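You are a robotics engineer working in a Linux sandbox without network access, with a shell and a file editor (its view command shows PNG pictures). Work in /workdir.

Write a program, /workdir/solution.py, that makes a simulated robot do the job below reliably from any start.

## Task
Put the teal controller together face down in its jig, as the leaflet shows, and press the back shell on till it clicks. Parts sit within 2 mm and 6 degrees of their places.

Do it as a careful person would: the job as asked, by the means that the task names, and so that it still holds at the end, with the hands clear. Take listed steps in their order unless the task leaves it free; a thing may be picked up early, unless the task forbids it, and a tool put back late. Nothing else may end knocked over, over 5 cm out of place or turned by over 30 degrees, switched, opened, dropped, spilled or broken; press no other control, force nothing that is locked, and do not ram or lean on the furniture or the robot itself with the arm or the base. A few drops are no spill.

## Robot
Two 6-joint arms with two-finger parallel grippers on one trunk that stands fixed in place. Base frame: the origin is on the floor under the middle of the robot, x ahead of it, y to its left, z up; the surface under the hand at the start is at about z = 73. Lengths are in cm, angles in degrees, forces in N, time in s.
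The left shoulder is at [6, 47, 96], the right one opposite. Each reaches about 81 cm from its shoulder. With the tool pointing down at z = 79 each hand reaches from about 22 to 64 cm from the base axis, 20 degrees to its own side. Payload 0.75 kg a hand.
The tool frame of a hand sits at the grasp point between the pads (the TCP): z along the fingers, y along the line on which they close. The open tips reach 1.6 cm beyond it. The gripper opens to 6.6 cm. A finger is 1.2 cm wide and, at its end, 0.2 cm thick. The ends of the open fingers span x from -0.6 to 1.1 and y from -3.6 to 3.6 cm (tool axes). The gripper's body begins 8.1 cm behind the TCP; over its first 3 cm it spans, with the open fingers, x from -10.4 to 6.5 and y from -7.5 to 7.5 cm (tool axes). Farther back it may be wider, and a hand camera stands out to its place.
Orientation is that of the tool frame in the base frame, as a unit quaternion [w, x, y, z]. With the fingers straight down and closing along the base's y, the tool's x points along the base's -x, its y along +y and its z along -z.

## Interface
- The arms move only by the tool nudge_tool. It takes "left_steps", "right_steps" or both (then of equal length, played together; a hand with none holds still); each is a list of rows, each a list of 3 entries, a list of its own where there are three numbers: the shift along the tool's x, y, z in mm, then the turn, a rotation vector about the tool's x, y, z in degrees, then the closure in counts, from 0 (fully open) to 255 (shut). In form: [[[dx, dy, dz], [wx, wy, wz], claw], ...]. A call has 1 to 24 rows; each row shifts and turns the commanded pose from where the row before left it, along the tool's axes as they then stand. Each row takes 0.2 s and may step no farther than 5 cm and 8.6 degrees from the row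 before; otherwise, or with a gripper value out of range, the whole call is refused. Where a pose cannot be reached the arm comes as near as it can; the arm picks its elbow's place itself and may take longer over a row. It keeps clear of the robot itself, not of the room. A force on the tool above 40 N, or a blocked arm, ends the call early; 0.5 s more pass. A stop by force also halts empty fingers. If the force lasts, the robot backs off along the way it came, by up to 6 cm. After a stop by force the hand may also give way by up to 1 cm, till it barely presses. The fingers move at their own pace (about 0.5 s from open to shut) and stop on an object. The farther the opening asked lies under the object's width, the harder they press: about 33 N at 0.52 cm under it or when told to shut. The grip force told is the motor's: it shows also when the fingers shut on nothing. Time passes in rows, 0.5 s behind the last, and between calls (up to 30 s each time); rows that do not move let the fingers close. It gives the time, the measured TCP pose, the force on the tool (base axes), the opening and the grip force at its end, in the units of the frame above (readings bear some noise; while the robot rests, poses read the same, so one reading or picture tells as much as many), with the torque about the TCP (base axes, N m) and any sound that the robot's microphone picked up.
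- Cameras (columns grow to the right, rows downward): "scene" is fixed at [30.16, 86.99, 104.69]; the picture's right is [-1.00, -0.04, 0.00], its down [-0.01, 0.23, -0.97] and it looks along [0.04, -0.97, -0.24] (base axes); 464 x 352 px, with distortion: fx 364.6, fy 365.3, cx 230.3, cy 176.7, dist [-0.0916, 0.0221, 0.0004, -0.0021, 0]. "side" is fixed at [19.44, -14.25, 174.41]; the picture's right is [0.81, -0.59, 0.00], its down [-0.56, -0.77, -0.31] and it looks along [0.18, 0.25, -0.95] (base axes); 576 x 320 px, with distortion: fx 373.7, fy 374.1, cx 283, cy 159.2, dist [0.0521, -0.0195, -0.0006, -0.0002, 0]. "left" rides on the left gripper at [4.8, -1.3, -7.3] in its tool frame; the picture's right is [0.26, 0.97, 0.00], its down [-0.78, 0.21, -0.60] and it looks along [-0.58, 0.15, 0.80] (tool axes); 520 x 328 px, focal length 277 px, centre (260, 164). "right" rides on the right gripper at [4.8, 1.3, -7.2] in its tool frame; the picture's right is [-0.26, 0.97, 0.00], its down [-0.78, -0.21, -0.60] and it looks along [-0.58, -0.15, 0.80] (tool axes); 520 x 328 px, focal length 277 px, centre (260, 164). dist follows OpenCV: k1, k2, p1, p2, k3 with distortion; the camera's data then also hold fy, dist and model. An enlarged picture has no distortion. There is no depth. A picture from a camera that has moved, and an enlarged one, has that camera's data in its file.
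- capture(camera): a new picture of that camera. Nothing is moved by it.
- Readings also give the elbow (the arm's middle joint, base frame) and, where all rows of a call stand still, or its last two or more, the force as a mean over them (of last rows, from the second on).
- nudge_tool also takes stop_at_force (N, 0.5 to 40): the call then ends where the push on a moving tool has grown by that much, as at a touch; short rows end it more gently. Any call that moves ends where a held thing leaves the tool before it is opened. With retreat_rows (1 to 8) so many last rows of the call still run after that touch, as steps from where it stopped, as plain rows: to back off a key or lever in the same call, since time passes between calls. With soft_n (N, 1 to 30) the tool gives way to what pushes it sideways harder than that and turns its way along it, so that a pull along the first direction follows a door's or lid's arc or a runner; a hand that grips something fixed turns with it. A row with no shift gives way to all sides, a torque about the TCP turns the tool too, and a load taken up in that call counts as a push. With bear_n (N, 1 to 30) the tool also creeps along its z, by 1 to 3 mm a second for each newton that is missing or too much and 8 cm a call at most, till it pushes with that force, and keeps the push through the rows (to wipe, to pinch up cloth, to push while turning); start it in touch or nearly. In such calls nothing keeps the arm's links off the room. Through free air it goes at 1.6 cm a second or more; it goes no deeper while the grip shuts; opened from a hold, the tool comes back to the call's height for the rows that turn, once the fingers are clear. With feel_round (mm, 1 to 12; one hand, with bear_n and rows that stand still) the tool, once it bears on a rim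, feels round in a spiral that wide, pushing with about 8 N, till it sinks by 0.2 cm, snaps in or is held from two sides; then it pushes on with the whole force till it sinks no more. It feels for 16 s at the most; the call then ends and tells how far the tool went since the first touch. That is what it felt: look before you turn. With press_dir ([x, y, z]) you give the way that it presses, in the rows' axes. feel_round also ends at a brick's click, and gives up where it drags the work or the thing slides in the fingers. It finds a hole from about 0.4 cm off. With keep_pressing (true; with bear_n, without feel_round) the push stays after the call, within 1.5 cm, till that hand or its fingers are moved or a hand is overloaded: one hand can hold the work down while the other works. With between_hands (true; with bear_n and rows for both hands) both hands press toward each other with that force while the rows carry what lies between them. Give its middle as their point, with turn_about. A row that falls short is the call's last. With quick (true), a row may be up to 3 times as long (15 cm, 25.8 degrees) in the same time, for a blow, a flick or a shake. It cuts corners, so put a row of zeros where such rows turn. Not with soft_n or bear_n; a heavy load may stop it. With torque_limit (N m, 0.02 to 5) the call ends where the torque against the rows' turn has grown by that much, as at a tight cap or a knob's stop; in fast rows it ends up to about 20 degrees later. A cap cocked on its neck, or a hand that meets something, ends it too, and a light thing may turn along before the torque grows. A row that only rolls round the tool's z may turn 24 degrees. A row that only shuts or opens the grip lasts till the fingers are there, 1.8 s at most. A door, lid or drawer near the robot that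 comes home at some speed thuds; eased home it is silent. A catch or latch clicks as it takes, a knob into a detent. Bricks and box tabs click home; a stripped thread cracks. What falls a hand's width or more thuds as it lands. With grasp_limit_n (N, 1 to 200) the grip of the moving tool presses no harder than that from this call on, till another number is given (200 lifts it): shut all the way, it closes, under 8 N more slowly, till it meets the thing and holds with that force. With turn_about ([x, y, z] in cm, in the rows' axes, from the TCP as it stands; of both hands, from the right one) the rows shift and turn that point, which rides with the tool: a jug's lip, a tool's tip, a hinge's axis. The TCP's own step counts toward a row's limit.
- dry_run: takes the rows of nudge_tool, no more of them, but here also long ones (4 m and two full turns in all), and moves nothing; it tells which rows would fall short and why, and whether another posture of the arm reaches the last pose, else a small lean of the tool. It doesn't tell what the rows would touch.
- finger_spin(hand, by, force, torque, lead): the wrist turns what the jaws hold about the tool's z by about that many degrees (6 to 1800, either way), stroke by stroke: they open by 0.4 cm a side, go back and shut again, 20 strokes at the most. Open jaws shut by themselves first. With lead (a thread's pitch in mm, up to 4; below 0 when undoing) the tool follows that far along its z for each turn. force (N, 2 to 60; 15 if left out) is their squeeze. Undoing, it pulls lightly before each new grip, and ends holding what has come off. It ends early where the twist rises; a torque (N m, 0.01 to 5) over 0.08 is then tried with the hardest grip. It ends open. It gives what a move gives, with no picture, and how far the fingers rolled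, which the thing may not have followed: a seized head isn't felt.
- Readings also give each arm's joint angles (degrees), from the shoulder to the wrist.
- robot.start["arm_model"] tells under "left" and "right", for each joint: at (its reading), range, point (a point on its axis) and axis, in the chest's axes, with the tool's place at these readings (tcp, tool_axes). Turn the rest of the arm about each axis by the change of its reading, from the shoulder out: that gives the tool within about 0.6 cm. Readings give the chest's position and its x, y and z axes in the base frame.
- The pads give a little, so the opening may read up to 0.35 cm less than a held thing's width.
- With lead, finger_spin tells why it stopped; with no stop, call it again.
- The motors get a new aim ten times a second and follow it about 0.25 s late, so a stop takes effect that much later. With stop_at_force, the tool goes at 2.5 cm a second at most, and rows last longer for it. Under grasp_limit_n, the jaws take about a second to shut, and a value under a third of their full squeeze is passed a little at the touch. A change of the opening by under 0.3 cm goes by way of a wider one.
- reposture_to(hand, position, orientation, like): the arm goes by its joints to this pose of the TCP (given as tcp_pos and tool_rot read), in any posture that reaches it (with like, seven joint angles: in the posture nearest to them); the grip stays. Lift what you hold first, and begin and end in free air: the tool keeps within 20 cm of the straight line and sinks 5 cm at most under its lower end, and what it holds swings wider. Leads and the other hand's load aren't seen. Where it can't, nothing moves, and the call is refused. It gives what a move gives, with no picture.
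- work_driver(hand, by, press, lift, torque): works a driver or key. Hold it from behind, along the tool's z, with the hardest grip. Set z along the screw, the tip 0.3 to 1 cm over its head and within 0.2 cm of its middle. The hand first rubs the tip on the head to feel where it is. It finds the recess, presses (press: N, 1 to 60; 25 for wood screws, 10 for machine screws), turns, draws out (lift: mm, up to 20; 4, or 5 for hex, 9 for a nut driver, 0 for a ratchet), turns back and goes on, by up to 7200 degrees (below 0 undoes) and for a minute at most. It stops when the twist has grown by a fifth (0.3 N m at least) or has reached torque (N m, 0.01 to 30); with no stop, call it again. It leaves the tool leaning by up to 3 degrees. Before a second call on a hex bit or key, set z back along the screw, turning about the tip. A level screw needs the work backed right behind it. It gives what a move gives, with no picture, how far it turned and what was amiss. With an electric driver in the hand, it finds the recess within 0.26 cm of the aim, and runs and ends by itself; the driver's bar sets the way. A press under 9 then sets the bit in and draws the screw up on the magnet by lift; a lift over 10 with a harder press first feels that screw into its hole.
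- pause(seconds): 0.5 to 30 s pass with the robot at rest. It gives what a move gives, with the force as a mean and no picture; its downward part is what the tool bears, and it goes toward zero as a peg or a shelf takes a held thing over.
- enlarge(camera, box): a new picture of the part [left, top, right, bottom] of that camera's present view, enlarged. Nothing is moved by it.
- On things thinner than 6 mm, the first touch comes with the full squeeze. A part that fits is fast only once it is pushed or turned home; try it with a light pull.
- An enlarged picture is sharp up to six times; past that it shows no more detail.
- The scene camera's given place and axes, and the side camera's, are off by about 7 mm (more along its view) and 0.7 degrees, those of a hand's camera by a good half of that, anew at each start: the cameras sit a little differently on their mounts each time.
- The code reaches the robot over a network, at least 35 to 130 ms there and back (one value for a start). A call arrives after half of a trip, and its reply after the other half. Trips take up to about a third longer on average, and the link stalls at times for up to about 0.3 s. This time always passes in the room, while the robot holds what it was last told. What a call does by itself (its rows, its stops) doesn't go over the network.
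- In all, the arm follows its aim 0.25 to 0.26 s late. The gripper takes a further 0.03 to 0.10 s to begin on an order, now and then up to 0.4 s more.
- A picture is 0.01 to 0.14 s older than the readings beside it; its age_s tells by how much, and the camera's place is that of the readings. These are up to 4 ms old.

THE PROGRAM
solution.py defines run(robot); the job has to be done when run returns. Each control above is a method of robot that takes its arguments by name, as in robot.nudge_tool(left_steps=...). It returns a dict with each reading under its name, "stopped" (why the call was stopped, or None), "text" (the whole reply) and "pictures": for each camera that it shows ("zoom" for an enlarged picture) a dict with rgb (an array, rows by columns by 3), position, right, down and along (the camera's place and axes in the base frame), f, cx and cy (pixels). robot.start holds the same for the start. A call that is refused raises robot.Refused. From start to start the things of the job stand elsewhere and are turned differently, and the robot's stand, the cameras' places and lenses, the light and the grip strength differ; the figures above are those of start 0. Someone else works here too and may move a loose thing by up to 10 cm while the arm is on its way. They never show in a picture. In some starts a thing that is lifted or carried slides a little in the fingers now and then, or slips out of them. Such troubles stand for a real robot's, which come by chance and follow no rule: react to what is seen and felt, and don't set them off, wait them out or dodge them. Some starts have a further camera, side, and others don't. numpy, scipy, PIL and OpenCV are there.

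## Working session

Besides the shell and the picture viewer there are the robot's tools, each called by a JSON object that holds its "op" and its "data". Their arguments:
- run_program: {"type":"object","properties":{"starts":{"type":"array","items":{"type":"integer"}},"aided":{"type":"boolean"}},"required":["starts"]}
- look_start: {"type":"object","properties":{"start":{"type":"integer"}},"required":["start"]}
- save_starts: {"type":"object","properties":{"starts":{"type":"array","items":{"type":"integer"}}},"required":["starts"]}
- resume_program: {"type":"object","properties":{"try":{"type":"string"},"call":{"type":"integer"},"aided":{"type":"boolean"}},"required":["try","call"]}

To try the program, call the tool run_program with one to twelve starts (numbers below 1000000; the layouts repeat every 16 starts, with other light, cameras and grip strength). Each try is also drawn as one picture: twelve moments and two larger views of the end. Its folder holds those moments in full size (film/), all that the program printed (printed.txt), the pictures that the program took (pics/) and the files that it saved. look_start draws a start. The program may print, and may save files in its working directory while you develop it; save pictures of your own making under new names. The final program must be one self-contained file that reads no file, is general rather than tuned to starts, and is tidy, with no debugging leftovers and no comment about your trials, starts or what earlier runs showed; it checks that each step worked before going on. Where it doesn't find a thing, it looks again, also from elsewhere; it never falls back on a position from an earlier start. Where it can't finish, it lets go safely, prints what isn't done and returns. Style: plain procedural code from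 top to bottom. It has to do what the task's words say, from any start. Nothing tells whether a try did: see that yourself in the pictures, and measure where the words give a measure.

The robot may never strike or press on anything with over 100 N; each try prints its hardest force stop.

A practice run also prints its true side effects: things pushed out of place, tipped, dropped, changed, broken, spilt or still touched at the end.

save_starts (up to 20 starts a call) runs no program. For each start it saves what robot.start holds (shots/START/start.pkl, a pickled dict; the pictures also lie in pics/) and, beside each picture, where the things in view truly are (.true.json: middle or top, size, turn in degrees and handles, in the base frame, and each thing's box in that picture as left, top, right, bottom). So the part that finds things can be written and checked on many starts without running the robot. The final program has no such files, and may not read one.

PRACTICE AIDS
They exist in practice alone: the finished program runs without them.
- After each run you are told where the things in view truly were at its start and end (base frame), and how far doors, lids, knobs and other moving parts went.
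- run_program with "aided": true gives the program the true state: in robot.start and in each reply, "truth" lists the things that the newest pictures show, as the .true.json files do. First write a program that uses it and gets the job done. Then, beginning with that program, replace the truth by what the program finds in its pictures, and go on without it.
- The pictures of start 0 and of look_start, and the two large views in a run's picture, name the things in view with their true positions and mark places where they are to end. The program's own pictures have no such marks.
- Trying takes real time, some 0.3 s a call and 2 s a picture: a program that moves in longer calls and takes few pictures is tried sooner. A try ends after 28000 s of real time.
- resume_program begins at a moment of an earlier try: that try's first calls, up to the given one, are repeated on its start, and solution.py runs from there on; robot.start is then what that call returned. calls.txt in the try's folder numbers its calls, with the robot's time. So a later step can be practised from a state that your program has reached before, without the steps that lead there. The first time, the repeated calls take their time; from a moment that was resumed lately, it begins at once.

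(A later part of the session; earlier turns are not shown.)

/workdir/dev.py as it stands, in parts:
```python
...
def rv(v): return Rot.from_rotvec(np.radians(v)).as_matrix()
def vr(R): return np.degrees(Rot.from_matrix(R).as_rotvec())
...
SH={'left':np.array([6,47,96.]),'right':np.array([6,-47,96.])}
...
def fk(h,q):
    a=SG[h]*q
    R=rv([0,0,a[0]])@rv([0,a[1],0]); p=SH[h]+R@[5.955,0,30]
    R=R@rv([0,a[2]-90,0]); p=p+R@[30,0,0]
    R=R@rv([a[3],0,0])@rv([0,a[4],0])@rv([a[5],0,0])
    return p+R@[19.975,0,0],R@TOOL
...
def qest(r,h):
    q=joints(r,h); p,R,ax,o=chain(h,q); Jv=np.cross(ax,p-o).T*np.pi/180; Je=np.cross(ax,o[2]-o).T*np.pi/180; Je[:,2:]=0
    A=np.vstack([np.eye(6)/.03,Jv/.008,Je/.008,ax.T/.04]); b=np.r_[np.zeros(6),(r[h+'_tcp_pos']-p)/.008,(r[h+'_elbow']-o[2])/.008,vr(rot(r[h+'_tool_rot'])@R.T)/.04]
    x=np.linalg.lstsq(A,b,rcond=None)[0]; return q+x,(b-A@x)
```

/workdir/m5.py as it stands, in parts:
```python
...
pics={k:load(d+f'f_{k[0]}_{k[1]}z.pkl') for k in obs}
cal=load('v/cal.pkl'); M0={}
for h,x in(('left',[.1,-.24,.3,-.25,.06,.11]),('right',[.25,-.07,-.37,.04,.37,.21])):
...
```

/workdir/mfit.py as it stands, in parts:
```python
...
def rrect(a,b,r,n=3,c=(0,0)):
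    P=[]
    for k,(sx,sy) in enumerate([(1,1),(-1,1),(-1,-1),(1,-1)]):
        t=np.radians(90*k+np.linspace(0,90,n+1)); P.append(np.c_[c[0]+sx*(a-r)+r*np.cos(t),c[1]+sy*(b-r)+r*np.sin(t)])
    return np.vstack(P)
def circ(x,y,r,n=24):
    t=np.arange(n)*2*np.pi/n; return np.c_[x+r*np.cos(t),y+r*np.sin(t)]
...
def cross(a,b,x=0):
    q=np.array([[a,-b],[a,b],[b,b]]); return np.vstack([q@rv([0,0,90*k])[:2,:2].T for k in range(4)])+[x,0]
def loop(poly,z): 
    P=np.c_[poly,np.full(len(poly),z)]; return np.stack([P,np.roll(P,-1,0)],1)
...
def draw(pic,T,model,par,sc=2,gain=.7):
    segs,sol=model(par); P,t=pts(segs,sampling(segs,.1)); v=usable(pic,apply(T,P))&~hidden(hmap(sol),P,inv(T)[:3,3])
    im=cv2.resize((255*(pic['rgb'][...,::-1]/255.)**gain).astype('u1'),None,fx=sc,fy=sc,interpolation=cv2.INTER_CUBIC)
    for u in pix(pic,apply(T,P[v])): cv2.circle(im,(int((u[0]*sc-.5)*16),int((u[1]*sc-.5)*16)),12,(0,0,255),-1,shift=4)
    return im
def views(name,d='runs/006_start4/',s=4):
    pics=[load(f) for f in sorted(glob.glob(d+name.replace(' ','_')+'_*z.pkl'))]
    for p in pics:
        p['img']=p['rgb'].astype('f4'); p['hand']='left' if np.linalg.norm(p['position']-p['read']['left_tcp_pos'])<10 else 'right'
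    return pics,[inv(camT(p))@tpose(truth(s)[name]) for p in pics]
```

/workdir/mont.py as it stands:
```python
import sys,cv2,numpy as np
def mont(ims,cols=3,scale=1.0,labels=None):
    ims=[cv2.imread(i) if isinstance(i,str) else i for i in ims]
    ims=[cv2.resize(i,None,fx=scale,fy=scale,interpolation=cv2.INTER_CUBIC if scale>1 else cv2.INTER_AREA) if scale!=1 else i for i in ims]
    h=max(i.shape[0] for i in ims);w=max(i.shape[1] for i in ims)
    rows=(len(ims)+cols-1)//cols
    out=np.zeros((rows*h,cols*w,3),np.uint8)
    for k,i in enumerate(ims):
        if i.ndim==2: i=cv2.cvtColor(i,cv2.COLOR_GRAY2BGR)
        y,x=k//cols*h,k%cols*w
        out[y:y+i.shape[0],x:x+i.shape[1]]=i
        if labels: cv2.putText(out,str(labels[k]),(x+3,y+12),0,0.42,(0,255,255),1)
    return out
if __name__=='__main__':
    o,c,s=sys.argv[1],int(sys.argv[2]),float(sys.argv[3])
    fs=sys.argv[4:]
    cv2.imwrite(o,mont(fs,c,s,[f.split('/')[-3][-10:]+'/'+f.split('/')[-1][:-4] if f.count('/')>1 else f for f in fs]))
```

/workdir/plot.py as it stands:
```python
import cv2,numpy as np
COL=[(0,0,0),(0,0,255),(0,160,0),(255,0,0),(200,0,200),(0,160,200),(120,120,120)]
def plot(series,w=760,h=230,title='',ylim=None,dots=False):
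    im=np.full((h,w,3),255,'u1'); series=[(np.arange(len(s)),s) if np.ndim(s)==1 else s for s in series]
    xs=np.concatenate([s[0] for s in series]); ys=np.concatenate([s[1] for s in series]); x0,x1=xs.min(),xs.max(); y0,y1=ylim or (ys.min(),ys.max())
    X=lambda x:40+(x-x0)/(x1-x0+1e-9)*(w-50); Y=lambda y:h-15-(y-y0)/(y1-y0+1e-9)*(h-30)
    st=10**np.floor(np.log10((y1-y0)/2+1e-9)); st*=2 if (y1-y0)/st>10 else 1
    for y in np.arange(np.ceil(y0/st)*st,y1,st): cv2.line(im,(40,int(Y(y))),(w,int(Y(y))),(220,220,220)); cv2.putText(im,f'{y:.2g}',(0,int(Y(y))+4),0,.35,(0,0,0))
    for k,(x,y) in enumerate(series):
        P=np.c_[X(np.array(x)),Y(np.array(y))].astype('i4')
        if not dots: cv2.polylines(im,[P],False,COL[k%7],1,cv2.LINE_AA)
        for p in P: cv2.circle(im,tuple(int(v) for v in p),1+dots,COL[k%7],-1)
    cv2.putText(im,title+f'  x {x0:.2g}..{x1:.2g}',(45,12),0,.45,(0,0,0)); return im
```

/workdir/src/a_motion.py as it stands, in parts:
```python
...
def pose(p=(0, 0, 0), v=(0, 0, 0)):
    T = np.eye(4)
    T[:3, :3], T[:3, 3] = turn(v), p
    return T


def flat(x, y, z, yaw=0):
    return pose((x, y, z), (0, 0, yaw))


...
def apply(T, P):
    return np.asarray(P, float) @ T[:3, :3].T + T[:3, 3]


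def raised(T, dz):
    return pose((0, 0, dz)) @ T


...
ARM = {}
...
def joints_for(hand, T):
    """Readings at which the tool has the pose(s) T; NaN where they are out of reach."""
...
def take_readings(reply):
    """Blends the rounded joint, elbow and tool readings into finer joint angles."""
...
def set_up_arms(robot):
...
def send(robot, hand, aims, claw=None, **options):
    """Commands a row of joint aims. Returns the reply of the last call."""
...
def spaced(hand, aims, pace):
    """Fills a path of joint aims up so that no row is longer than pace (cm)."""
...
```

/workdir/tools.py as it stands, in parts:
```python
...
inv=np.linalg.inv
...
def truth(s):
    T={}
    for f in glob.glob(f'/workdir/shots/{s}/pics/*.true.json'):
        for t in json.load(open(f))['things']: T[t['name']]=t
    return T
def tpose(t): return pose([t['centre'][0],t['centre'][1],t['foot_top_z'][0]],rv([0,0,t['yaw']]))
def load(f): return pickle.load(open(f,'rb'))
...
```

View /workdir/v/a.png

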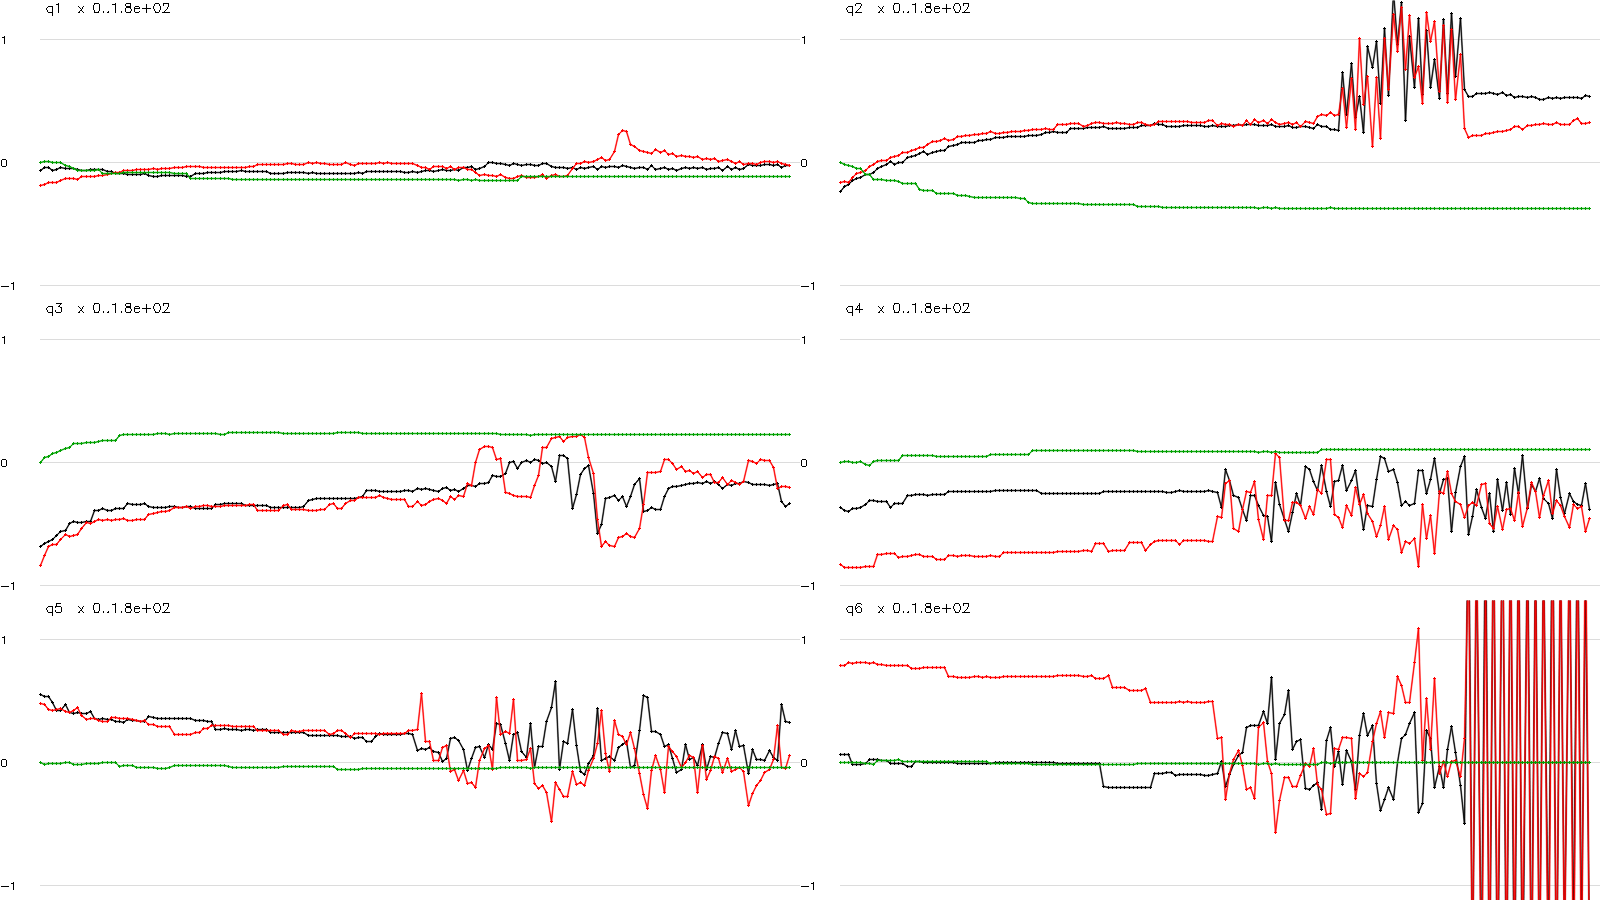

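```bash
cd /workdir && cat > solution.py <<'E'
import sys,time,pickle; sys.path.insert(0,'/workdir')
exec(open('/workdir/src/a_motion.py').read())
def hold(p,yaw,lean): return flat(*p,yaw)@pose(v=(0,180,0))@pose(v=(0,lean,0))
def run(robot):
    set_up_arms(robot); rng=np.random.default_rng(0); log=[]
    h='left'; send(robot,h,spaced(h,[joints_for(h,hold((28,40,102),0,0))],4))
    h='right'; A=ARM[h]; T=hold((49,-6,80.),-110,26); q=joints_for(h,T)
    send(robot,h,spaced(h,[joints_for(h,raised(T,6)),q],3.5))
    def rec(t,r): take_readings(r); log.append((t,r['time_s'],A['aim']-q,A['q']-q,np.array(r[h+'_tcp_pos']),r[h+'_ft_force'],r[h+'_wrist_torque']))
    rec('pause',robot.pause(seconds=20)); e=np.array([0,1,0,0,0,0]); a=0
    for st,n in((.01,6),(.02,6),(.04,6),(.08,6),(.02,1),(.04,1),(.08,1),(.16,1),(.5,1)):
        for k in range(16):
            s=(-1)**k; rec(f'{st}x{n}',send(robot,h,[q+e*(a+s*st*(i+1)) for i in range(n)])); a+=s*st*n
    for k in range(16): rec('stopf',send(robot,h,[q+e*.25*(-1)**k],stop_at_force=30))
    for k in range(16): rec('tail',send(robot,h,[q+e*.25*(-1)**k]*5))
    pickle.dump(log,open('log.pkl','wb'))
E
cat > /tmp/l.py <<'E'
import sys; sys.path.insert(0,'/workdir')
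from tools import *
from plot import plot
Ls=[load(f) for f in sorted(glob.glob('/workdir/runs/012_*/log.pkl'))]
cv2.imwrite('/workdir/v/a.png',mont([plot([np.array([l[3][j] for l in L]) for L in Ls],title=f'q{j+1}',h=240,w=800,ylim=(-1,1.2)) for j in range(6)]+[plot([np.array([l[4][j]-L[0][4][j] for l in L]) for L in Ls],title='xyz'[j],h=240,w=800) for j in range(2)],2))
E
```

```text
(no output)
```

{"op": "run_program", "data": {"starts": [4], "aided": true}}

```text
start 4: the program ran to its end; ended at 241 s after 179 calls; force stops 0; side effects: none; picture: runs/012_start4/film.png
truly, at the start (base frame, cm): controller jig middle [47.0, -6.0, 74.5], turned -90.0 degrees; front shell middle [44.0, 8.9, 74.5], turned 4.0 degrees; orange pad button middle [38.2, 25.4, 74.2], turned -31.0 degrees; white pad button middle [31.8, 26.8, 74.2], turned -180.0 degrees; purple pad button middle [28.7, -3.7, 74.2], turned -15.0 degrees; yellow pad button middle [34.7, 18.2, 74.2], turned -51.0 degrees; direction key middle [32.6, 10.1, 74.2], turned -94.0 degrees; rubber key sheet middle [35.5, -4.0, 74.7], turned -94.0 degrees; main board middle [52.5, -25.5, 74.8], turned -97.0 degrees; pouch battery middle [46.8, -38.3, 74.0], turned -2.0 degrees; vibration motor middle [51.3, -36.6, 74.1], turned 57.0 degrees; back shell middle [30.6, -26.0, 74.5], turned 124.0 degrees; project mat middle [43.0, -6.0, 73.7], turned -90.0 degrees; controller leaflet middle [69.6, -0.2, 86.3], turned -90.0 degrees
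truly, at the end (base frame, cm): controller jig middle [47.0, -6.0, 74.5], turned -90.0 degrees; front shell middle [44.0, 8.9, 74.5], turned 4.0 degrees; orange pad button middle [38.2, 25.4, 74.2], turned -31.0 degrees; white pad button middle [31.8, 26.8, 74.2], turned -180.0 degrees; purple pad button middle [28.7, -3.7, 74.2], turned -15.0 degrees; yellow pad button middle [34.7, 18.2, 74.2], turned -51.0 degrees; direction key middle [32.6, 10.1, 74.2], turned -94.0 degrees; rubber key sheet middle [35.5, -4.0, 74.7], turned -94.0 degrees; main board middle [52.5, -25.5, 74.8], turned -97.0 degrees; vibration motor middle [51.3, -36.6, 74.1], turned 57.0 degrees; back shell middle [30.6, -26.0, 74.5], turned 124.0 degrees; project mat middle [43.0, -6.0, 73.7], turned -90.0 degrees; controller leaflet middle [69.6, -0.2, 86.3], turned -90.0 degrees; orange t-shirt middle [73.6, -41.7, 76.2], its own corners (two of the hem, then the upper outer ends) [[74.0, -49.6, 73.1], [73.2, -42.4, 73.1], [83.4, -36.8, 73.1], [65.9, -47.2, 73.1]], the middle of its top edge [75.8, -33.3, 73.5], 20% lying open
```

```bash
cd /workdir && python3 /tmp/l.py
```

```text
(no output)
```

View /workdir/v/a.png

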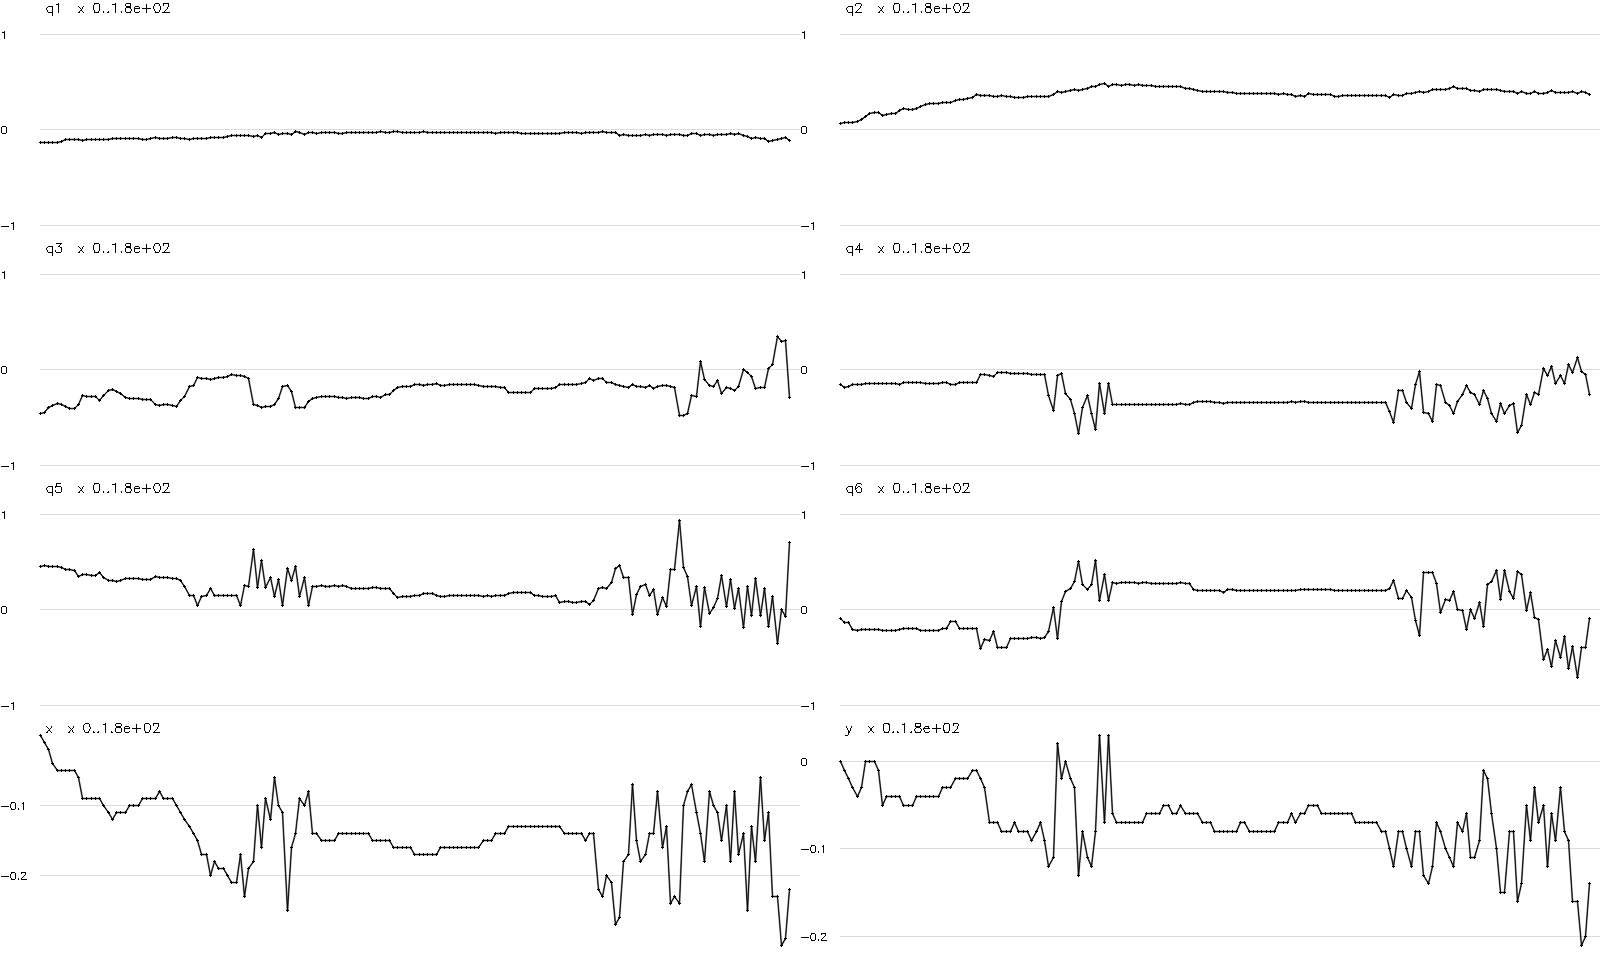

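```bash
cd /workdir && cat > solution.py <<'E'
import sys,time,pickle; sys.path.insert(0,'/workdir')
exec(open('/workdir/src/a_motion.py').read())
def hold(p,yaw,lean): return flat(*p,yaw)@pose(v=(0,180,0))@pose(v=(0,lean,0))
def run(robot):
    set_up_arms(robot); rng=np.random.default_rng(0); log=[]
    h='left'; send(robot,h,spaced(h,[joints_for(h,hold((28,40,102),0,0))],4))
    h='right'; A=ARM[h]; T=hold((49,-6,80.),-110,26); q=joints_for(h,T)
    send(robot,h,spaced(h,[joints_for(h,raised(T,6)),q],3.5))
    def rec(t,r): take_readings(r); log.append((t,r['time_s'],A['aim']-q,A['q']-q,np.array(r[h+'_tcp_pos']),r[h+'_ft_force'],r[h+'_wrist_torque']))
    a=np.zeros(6)
    for e,n in ((np.array([0,0,0,.08,.08,0]),1),(np.array([.05,0,.08,0,0,0]),1),(np.array([0,.12,0,0,0,0]),1)):
        for s,m in ((1,18),(-1,26),(1,12)):
            for k in range(m): a=a+s*e; rec('a',send(robot,h,[q+a]))
    pickle.dump(log,open('log.pkl','wb'))
E
cat > /tmp/l.py <<'E'
import sys; sys.path.insert(0,'/workdir')
from tools import *
from plot import plot
Ls=[load(f) for f in sorted(glob.glob('/workdir/runs/013_*/log.pkl'))]
cv2.imwrite('/workdir/v/a.png',mont([plot([np.array([l[2][j] for l in Ls[0]])]+[np.array([l[3][j] for l in L]) for L in Ls],title=f'q{j+1}',h=300,w=800) for j in range(6)],2))
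E
```

```text
(no output)
```

{"op": "run_program", "data": {"starts": [4,53], "aided": true}}

```text
start 4: the program ran to its end; ended at 138 s after 170 calls; force stops 0; side effects: none; picture: runs/013_start4/film.png
truly, at the start (base frame, cm): controller jig middle [47.0, -6.0, 74.5], turned -90.0 degrees; front shell middle [44.0, 8.9, 74.5], turned 4.0 degrees; orange pad button middle [38.2, 25.4, 74.2], turned -31.0 degrees; white pad button middle [31.8, 26.8, 74.2], turned -180.0 degrees; purple pad button middle [28.7, -3.7, 74.2], turned -15.0 degrees; yellow pad button middle [34.7, 18.2, 74.2], turned -51.0 degrees; direction key middle [32.6, 10.1, 74.2], turned -94.0 degrees; rubber key sheet middle [35.5, -4.0, 74.7], turned -94.0 degrees; main board middle [52.5, -25.5, 74.8], turned -97.0 degrees; pouch battery middle [46.8, -38.3, 74.0], turned -2.0 degrees; vibration motor middle [51.3, -36.6, 74.1], turned 57.0 degrees; back shell middle [30.6, -26.0, 74.5], turned 124.0 degrees; project mat middle [43.0, -6.0, 73.7], turned -90.0 degrees; controller leaflet middle [69.6, -0.2, 86.3], turned -90.0 degrees
truly, at the end (base frame, cm): controller jig middle [47.0, -6.0, 74.5], turned -90.0 degrees; front shell middle [44.0, 8.9, 74.5], turned 4.0 degrees; orange pad button middle [38.2, 25.4, 74.2], turned -31.0 degrees; white pad button middle [31.8, 26.8, 74.2], turned -180.0 degrees; purple pad button middle [28.7, -3.7, 74.2], turned -15.0 degrees; yellow pad button middle [34.7, 18.2, 74.2], turned -51.0 degrees; direction key middle [32.6, 10.1, 74.2], turned -94.0 degrees; rubber key sheet middle [35.5, -4.0, 74.7], turned -94.0 degrees; main board middle [52.5, -25.5, 74.8], turned -97.0 degrees; pouch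 battery middle [46.8, -38.3, 74.0], turned -2.0 degrees; vibration motor middle [51.3, -36.6, 74.1], turned 57.0 degrees; back shell middle [30.6, -26.0, 74.5], turned 124.0 degrees; project mat middle [43.0, -6.0, 73.7], turned -90.0 degrees; controller leaflet middle [69.6, -0.2, 86.3], turned -90.0 degrees; orange t-shirt middle [73.6, -41.7, 76.2], its own corners (two of the hem, then the upper outer ends) [[74.0, -49.6, 73.1], [73.2, -42.4, 73.1], [83.4, -36.8, 73.1], [65.9, -47.2, 73.1]], the middle of its top edge [75.8, -33.3, 73.5], 20% lying open

start 53: the program ran to its end; ended at 142 s after 170 calls; force stops 0; side effects: none; picture: runs/013_start53/film.png
truly, at the start (base frame, cm): controller jig middle [47.0, -6.0, 74.5], turned -90.0 degrees; front shell middle [53.9, 21.8, 74.5], turned 165.0 degrees; orange pad button middle [32.7, 19.4, 74.2], turned 132.0 degrees; white pad button middle [27.2, 4.1, 74.2], turned 15.0 degrees; purple pad button middle [36.7, 28.3, 74.2], turned -26.0 degrees; yellow pad button middle [41.8, 19.1, 74.2], turned 15.0 degrees; direction key middle [55.5, -7.8, 74.2], turned -166.0 degrees; rubber key sheet middle [35.5, -4.0, 74.7], turned -94.0 degrees; main board middle [52.5, -25.5, 74.8], turned -97.0 degrees; pouch battery middle [30.9, 9.1, 74.0], turned -125.0 degrees; vibration motor middle [44.7, -20.4, 74.1], turned -146.0 degrees; back shell middle [32.9, -33.5, 74.5], turned -108.0 degrees; project mat middle [43.0, -6.0, 73.7], turned -90.0 degrees; controller leaflet middle [70.1, -10.0, 86.3], turned -91.0 degrees; orange t-shirt middle [73.6, -41.7, 76.2], its own corners (two of the hem, then the upper outer ends) [[74.0, -49.6, 73.1], [73.2, -42.4, 73.1], [83.4, -36.8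, 73.1], [65.9, -47.2, 73.1]], the middle of its top edge [75.8, -33.3, 73.5], 20% lying open
truly, at the end (base frame, cm): controller jig middle [47.0, -6.0, 74.5], turned -90.0 degrees; front shell middle [53.9, 21.8, 74.5], turned 165.0 degrees; orange pad button middle [32.7, 19.4, 74.2], turned 132.0 degrees; white pad button middle [27.2, 4.1, 74.2], turned 15.0 degrees; purple pad button middle [36.7, 28.3, 74.2], turned -26.0 degrees; yellow pad button middle [41.8, 19.1, 74.2], turned 15.0 degrees; direction key middle [55.5, -7.8, 74.2], turned -166.0 degrees; rubber key sheet middle [35.5, -4.0, 74.7], turned -94.0 degrees; main board middle [52.5, -25.5, 74.8], turned -97.0 degrees; pouch battery middle [30.9, 9.1, 74.0], turned -125.0 degrees; vibration motor middle [44.7, -20.4, 74.1], turned -146.0 degrees; back shell middle [32.9, -33.5, 74.5], turned -108.0 degrees; project mat middle [43.0, -6.0, 73.7], turned -90.0 degrees; controller leaflet middle [70.1, -10.0, 86.3], turned -91.0 degrees; project mat middle [69.5, -2.0, 48.2], turned -90.0 degrees; orange t-shirt middle [73.6, -41.7, 76.2], its own corners (two of the hem, then the upper outer ends) [[74.0, -49.6, 73.1], [73.2, -42.4, 73.1], [83.4, -36.8, 73.1], [65.9, -47.2, 73.1]], the middle of its top edge [75.8, -33.3, 73.5], 20% lying open
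```

```bash
cd /workdir && python3 /tmp/l.py
```

```text
(no output)
```

View /workdir/v/a.png

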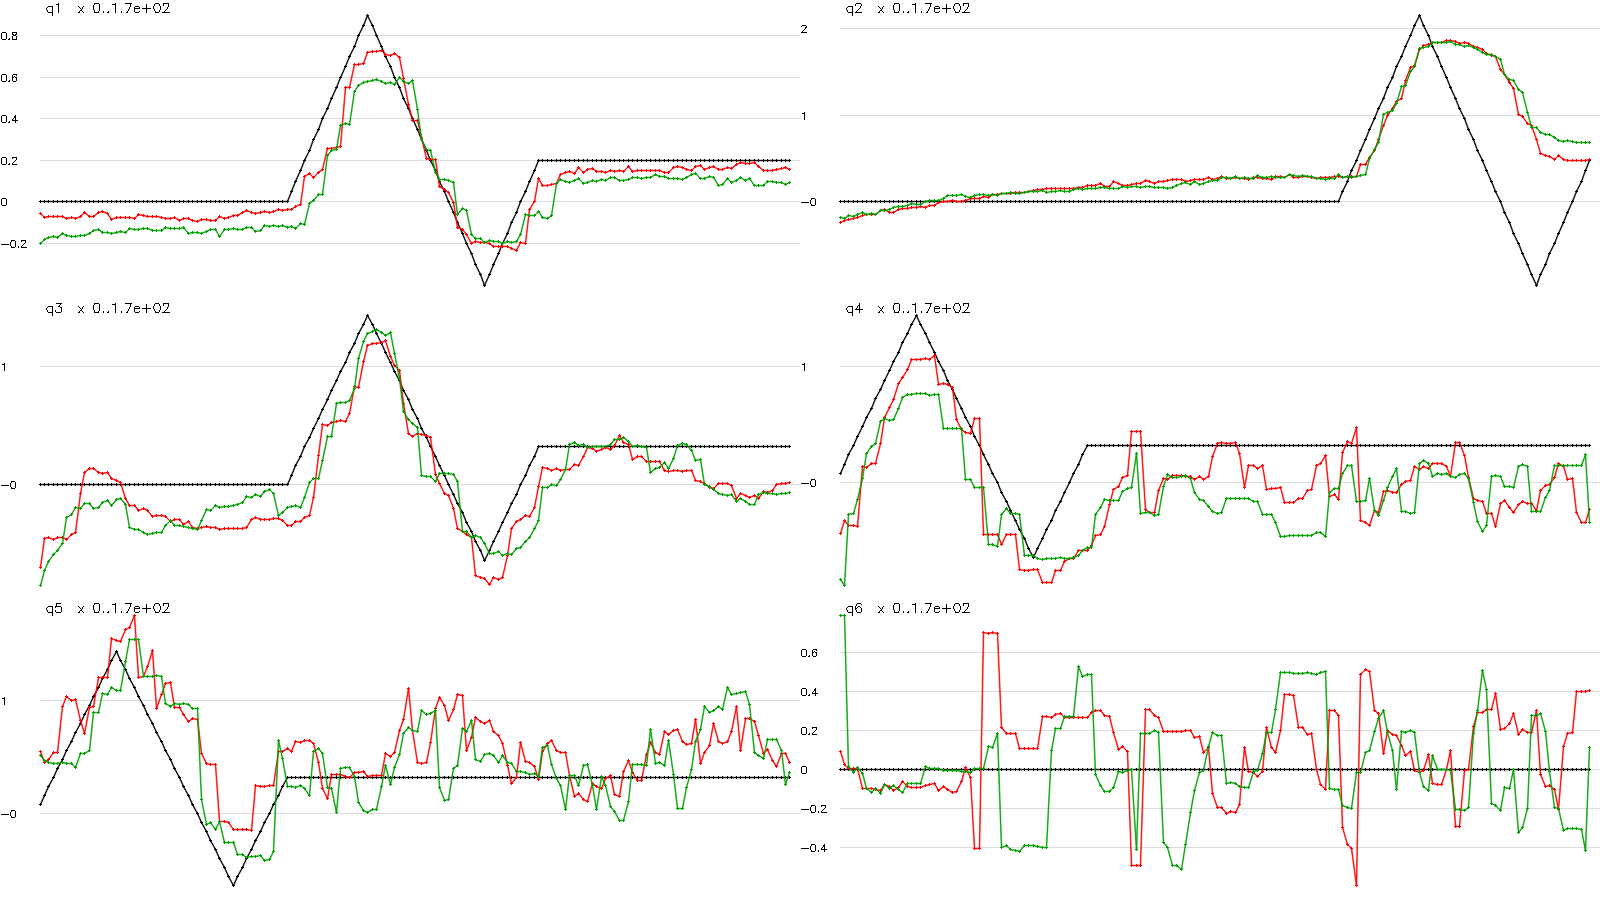

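```bash
cd /workdir && cat > m6.py <<'E'
from m4 import *
import cal2x as C
def cviews(n):
    pics,_=views(n); Ts=[inv(C.cam(p['hand'],qest(p['read'],p['hand'])[0]))@tpose(truth(4)[n]) for p in pics]; return pics,Ts
def button(p):
    f=circ(0,0,p['R'],32); s=circ(0,0,p['r'],32)
    return np.vstack([loop(f,p['h']),loop(f,p['f']),loop(s,p['b'])]),[(f,p['f'],p['h']),(s,0,p['h'])]
def key(p):
    f=circ(0,0,p['R'],32); s=cross(p['a'],p['w'])
    return np.vstack([loop(f,p['h']),loop(f,p['f']),loop(s,p['b']),ups(s,p['b'],p['f'])]),[(f,p['f'],p['h']),(s,0,p['h'])]
def battery(p):
    o=rrect(p['a'],p['b'],p['r']); return np.vstack([loop(o,p['h']),loop(o,p['z']),[[[p['s'],-p['b'],p['h']],[p['s'],p['b'],p['h']]]],ups(np.array([[p['s'],-p['b']],[p['s'],p['b']]]),0,p['h'])]),[(o,0,p['h'])]
def motor(p):
    o=box(-p['a'],p['s'],-p['b'],p['b']); w=box(p['t'],p['a2'],-p['b2'],p['b2'])
    return np.vstack([loop(o,p['h']),loop(o,p['z']),ups(o,0,p['h']),loop(w,p['h2']),loop(w,p['z2']),ups(w,0,p['h'])]),[(o,0,p['h']),(w,0,p['h2'])]
def back(p):
    o=rrect(p['a'],p['b'],p['r']); t=rrect(p['a']-p['c'],p['b']-p['c'],p['r']-p['c'])
    return np.vstack([loop(o,p['z']),loop(o,p['s']),loop(t,p['h'])]),[(o,0,p['s']),(t,0,p['h'])]
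if __name__=='__main__':
    ims=[]
    for n,m,par,fix in[('yellow pad button',button,dict(R=.7,r=.5,h=1.2,f=1.05,b=0),['R','h']),('direction key',key,dict(R=1.45,a=1.2,w=.4,h=1.2,f=1.05,b=0),['R','h']),
       ('pouch battery',battery,dict(a=1.8,b=1.3,r=.12,h=.8,z=0,s=1.15),['a','h']),('vibration motor',motor,dict(a=1.3,s=.47,t=.56,a2=1.3,b=.7,b2=.7,h=1,h2=1,z=0,z2=0),['a','a2','h']),('back shell',back,dict(a=7,b=2.9,r=2.2,c=.2,z=0,s=1.5,h=1.7),['a','z'])]:
        pics,Ts=cviews(n); print(n)
        par,T2=fit(m,par,[k for k in par if k not in fix],pics,Ts,prior=.1,docoarse=False,sigs=(8,5,3,2,1.5,1,1),step=.05 if m is not back else .12,rotprior=.3)
        print(np.array([(inv(a)@b)[:3,3] for a,b in zip(Ts,T2)]).T.round(2))
        ims+=[draw(pics[i],T2[i],m,par,1.,.6) for i in(2,4,7)]
    cv2.imwrite('v/b.png',mont(ims,3))
E
cat > cal2x.py <<'E'
from m4 import *
data=load('v/cal.pkl'); X={}; MM={}
def model(h,q,x,M):
    p,R=fk(h,q+x[:6]); return pose(x[6:9]+SH[h],rv(x[9:12]))@pose(-SH[h])@pose(p,R)@M@pose(x[12:15],rv(x[15:18]))
if os.path.exists('v/calx.pkl'): X,MM=load('v/calx.pkl')
else:
  for h in('right','left'):
    D=[d for i,d in enumerate(data[h]) if not(h=='right' and i==17)]
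    M=D[0][2].copy(); M[:3,3]=np.mean([d[2][:3,3] for d in D],0); names=sorted({d[0] for d in D})
    sg=np.array([2]*6+[1]*6+[.3]*3+[.4]*3+[.03,.03,.03,.3]*len(names))
    def res(y):
        x=y*sg; out=[]
        for n,q,_,T,O in D:
            k=18+4*names.index(n); E=inv(O@pose(x[k:k+3],rv([0,0,x[k+3]])))@model(h,q,x,M)@T
            out.append(np.r_[O[:3,:3]@E[:3,3],O[:3,:3]@vr(E[:3,:3])])
        return np.r_[(np.array(out)/[.04,.04,.04,.15,.15,.15]).ravel(),y]
    X[h]=least_squares(res,np.zeros(len(sg))).x*sg; MM[h]=M; print(h,X[h][:18].round(2),M.round(4))
  pickle.dump((X,MM),open('v/calx.pkl','wb'))
def cam(h,q): return model(h,q,X[h],MM[h])
E
python3 m6.py; python3 - <<'E'
import sys; sys.path.insert(0,'/workdir')
from tools import *
for s in range(16):
    for n,t in truth(s).items():
        if t.get('tilt',0)>0 and 'leaf' not in n: print(s,n,t['tilt'],t['centre'],t['size'],t['foot_top_z'])
E
```

```text
right [ 0.7  -0.28 -0.12 -2.88 -0.43 -0.39 -0.22  0.26 -0.09 -0.1   0.36  0.18
  0.25 -0.07 -0.37  0.04  0.37  0.21] [[-2.5810e-01 -7.7380e-01 -5.7840e-01  4.8403e+00]
 [ 9.6610e-01 -2.0740e-01 -1.5360e-01  1.2884e+00]
 [-1.1000e-03 -5.9850e-01  8.0120e-01 -7.2280e+00]
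 [ 0.0000e+00  0.0000e+00  0.0000e+00  1.0000e+00]]
left [-0.8   0.08 -0.43  2.09  0.74 -1.57 -0.17 -0.03 -0.08 -0.27  0.21  0.2
  0.1  -0.24  0.3  -0.25  0.06  0.11] [[ 2.5390e-01 -7.7600e-01 -5.7740e-01  4.8443e+00]
 [ 9.6720e-01  2.0460e-01  1.5030e-01 -1.3035e+00]
 [ 1.5000e-03 -5.9660e-01  8.0250e-01 -7.2419e+00]
 [ 0.0000e+00  0.0000e+00  0.0000e+00  1.0000e+00]]
yellow pad button
{'r': 0.542, 'f': 1.2, 'b': 0.101}
[[0.78, 0.86, 0.86, 0.86, 0.76, 0.82, 0.86, 0.87, 0.78], [0.09, 0.18, 0.23, 0.25, 0.1, 0.43, 0.14, 0.21, 0.16]]
[[ 0.02 -0.02 -0.01  0.04  0.01  0.04  0.04 -0.04 -0.02]
 [-0.09 -0.09 -0.17 -0.14 -0.09 -0.08 -0.04 -0.04 -0.09]
 [ 0.05  0.05  0.05  0.07  0.08  0.08  0.07  0.07  0.08]]
direction key
{'a': 1.209, 'w': 0.406, 'f': 1.2, 'b': -0.027}
[[0.68, 0.69, 0.75, 0.71, 0.67, 0.55, 0.68, 0.69, 0.68, 0.65], [0.27, 0.42, 0.41, 0.44, 0.66, 0.22, 0.38, 0.4, 0.38, 0.23]]
[[ 0.07  0.05 -0.06  0.11  0.17  0.06  0.13  0.06  0.    0.08]
 [ 0.02 -0.06 -0.07 -0.1  -0.    0.01  0.06  0.06  0.04 -0.01]
 [ 0.1   0.13  0.13  0.11  0.14  0.1   0.12  0.1   0.09  0.12]]
pouch battery
{'b': 1.298, 'r': 0.126, 'z': -0.048, 's': 1.119}
[[0.81, 0.82, 0.83, 0.82, 0.84, 0.85, 0.83, 0.85, 0.84], [0.41, 0.32, 0.29, 0.4, 0.41, 0.36, 0.24, 0.25, 0.5]]
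[[ 0.03 -0.05 -0.02 -0.04 -0.05 -0.04 -0.05 -0.03 -0.03]
 [ 0.03  0.01  0.01  0.03 -0.   -0.   -0.01  0.03  0.02]
 [ 0.   -0.   -0.02 -0.04 -0.01 -0.06 -0.06 -0.02 -0.08]]
vibration motor
{'s': 0.504, 't': 0.603, 'b': 0.7, 'b2': 0.697, 'h2': 0.997, 'z': -0.061, 'z2': -0.069}
[[0.73, 0.74, 0.8, 0.81, 0.77, 0.82, 0.8, 0.85, 0.79, 0.78], [0.63, 0.65, 0.47, 0.47, 0.59, 0.5, 0.53, 0.36, 0.52, 0.84]]
[[ 0.01 -0.    0.05 -0.04  0.   -0.03 -0.   -0.01 -0.03 -0.02]
 [ 0.03  0.01 -0.07  0.02  0.06  0.03  0.03  0.03  0.01  0.03]
 [-0.05 -0.06 -0.14  0.01 -0.04  0.01 -0.04 -0.01 -0.06 -0.13]]
back shell
{'b': 2.9, 'r': 1.889, 'c': -0.002, 's': 1.635, 'h': 1.632}
[[0.85, 0.76, 0.78, 0.81, 0.83, 0.84, 0.75, 0.84, 0.82, 0.83], [0.35, 0.54, 0.58, 0.43, 0.55, 0.34, 0.55, 0.4, 0.41, 0.34]]
[[ 0.03 -0.01 -0.    0.02  0.26 -0.02  0.01  0.01 -0.01  0.01]
 [ 0.    0.01 -0.06  0.02  0.01  0.03  0.04  0.03 -0.01  0.06]
 [-0.1  -0.16 -0.2  -0.16 -0.23 -0.16 -0.16 -0.14 -0.17 -0.21]]
2 yellow pad button 81 [30.1, 9.7, 73.6] [1.4, 1.4, 1.2] [72.6, 74.6]
3 direction key 28 [31.6, -8.5, 74.1] [2.9, 2.9, 1.2] [72.8, 75.4]
10 yellow pad button 81 [30.1, -4.1, 73.6] [1.4, 1.4, 1.2] [72.8, 74.4]
13 direction key 23 [31.5, 3.4, 74.0] [2.9, 2.9, 1.2] [72.8, 75.2]
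14 vibration motor 21 [64.4, -25.1, 74.0] [2.6, 1.4, 1.0] [73.0, 75.0]
15 direction key 21 [31.3, -1.6, 74.0] [2.9, 2.9, 1.2] [72.7, 75.2]
```

View /workdir/v/b.png

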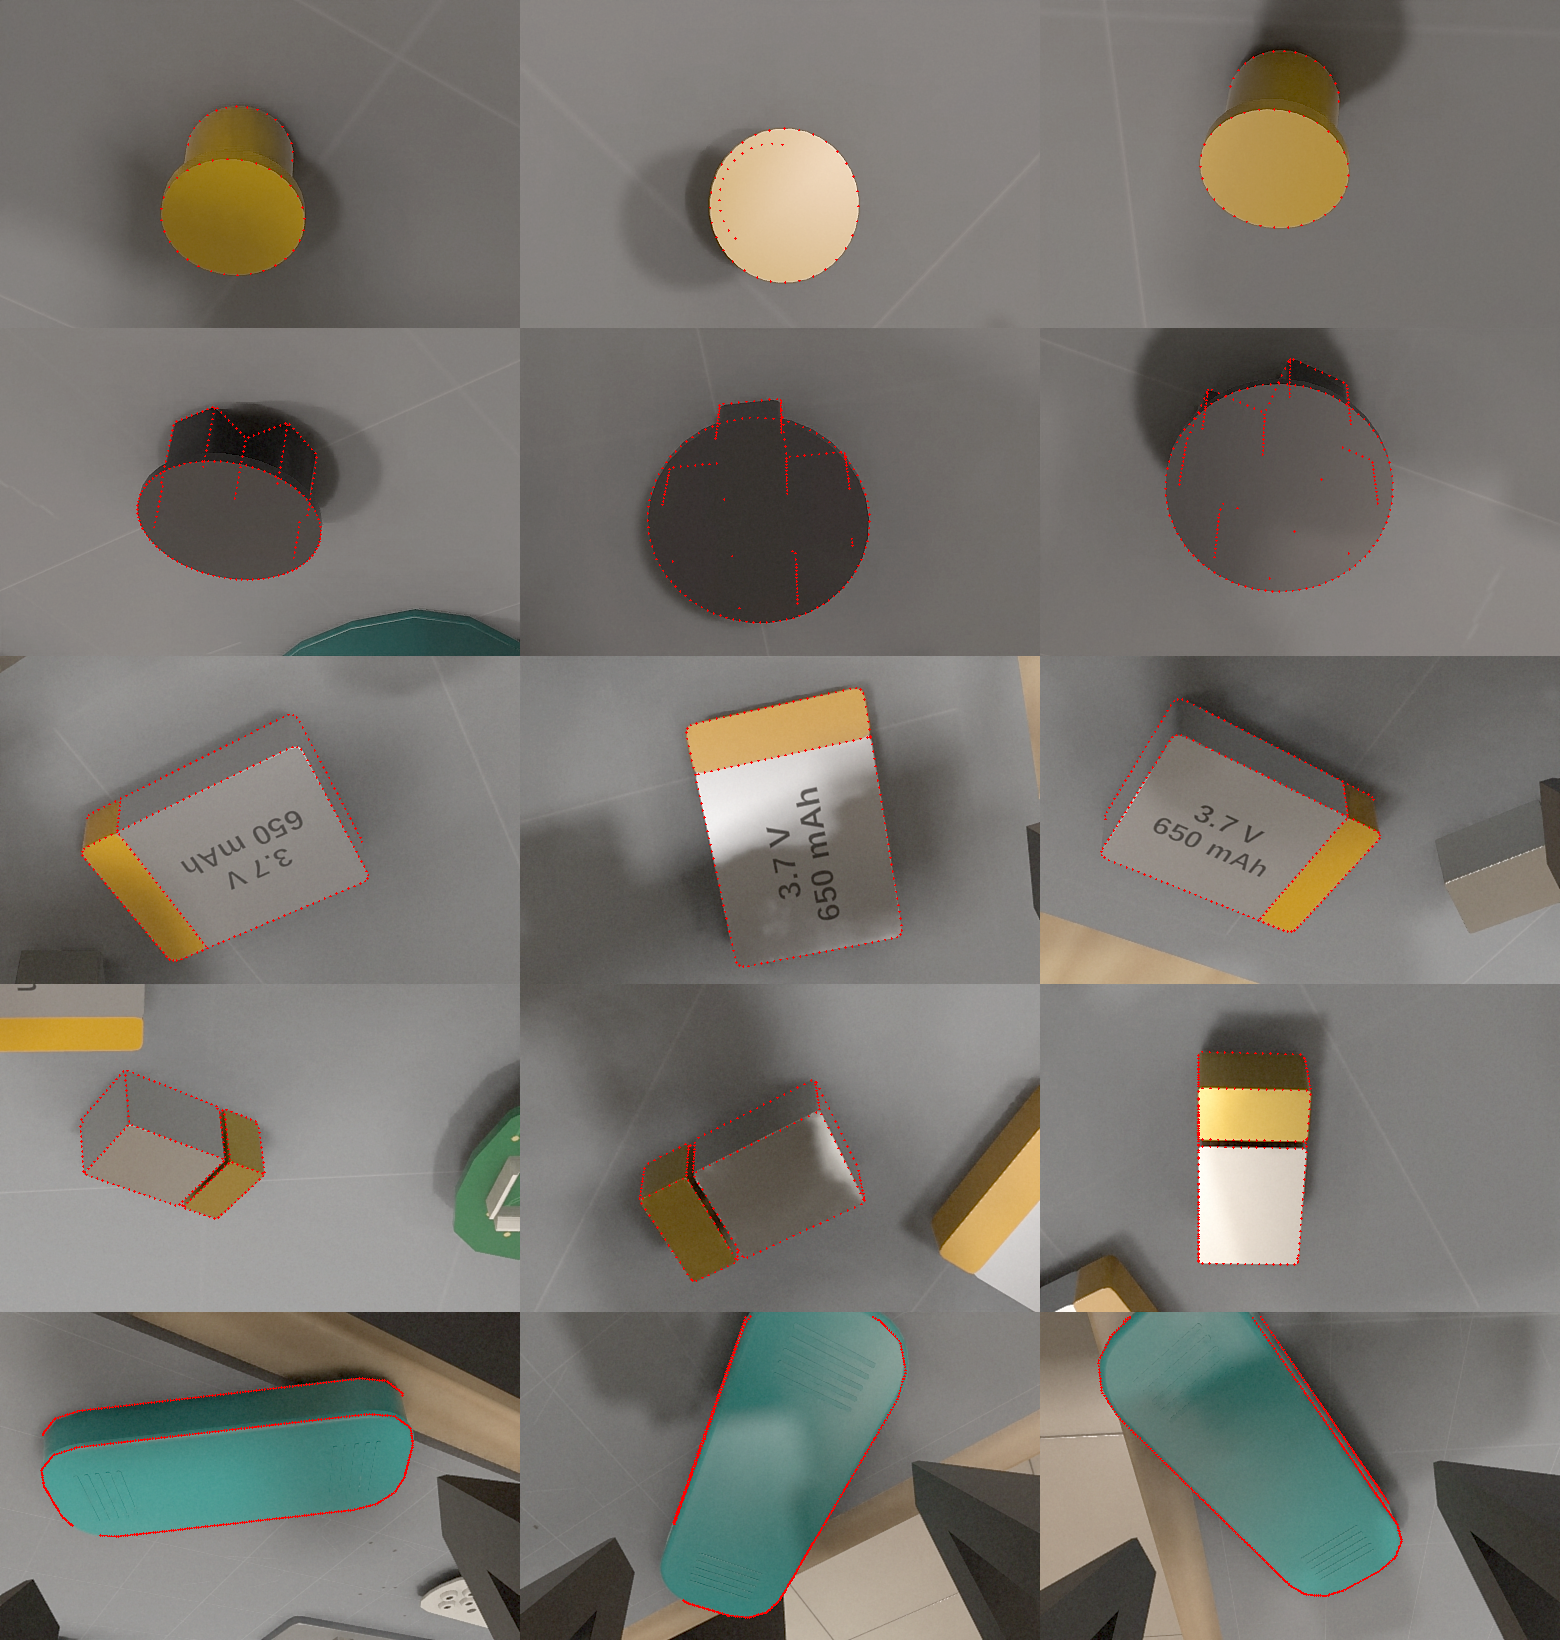

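```bash
cd /workdir && python3 - <<'E'
from m6 import *
ims=[]
def crop(p,c,w,h,sc,g=.55):
    im=(255*(p['rgb'][...,::-1]/255.)**g).astype('u1'); x,y=int(c[0]),int(c[1]); im=cv2.copyMakeBorder(im,200,200,200,200,0)[y+200-h:y+200+h,x+200-w:x+200+w]
    return cv2.resize(im,None,fx=sc,fy=sc,interpolation=cv2.INTER_CUBIC)
for n,P,w in(('yellow pad button',[0,0,.6],100),('direction key',[0,0,.6],125)):
    pics,Ts=cviews(n); a=[np.degrees(np.arccos(inv(T)[2,3]/np.linalg.norm(T[:3,3]))) for T in Ts]; print(np.round(a))
    for i in np.argsort(a)[::-1][:3]: ims.append(crop(pics[i],pix(pics[i],apply(Ts[i],P)),w,w,250/w))
pics,Ts=cviews('back shell'); a=[np.degrees(np.arccos(inv(T)[2,3]/np.linalg.norm(T[:3,3]))) for T in Ts]; print(np.round(a))
for i,s in((np.argmax(a),1),(np.argmax(a),-1),(np.argmin(a),1)): ims.append(crop(pics[i],pix(pics[i],apply(Ts[i],[5*s,0,1])),83,83,3,.7))
cv2.imwrite('v/b.png',mont(ims,3))
E
```

```text
[ 6. 27. 35. 26.  6. 21. 26. 36.  7.]
[ 5. 27. 51. 35. 25.  7. 22. 26. 37.  7.]
[ 7. 26. 50. 35. 25.  4. 22. 27. 37.  7.]
```

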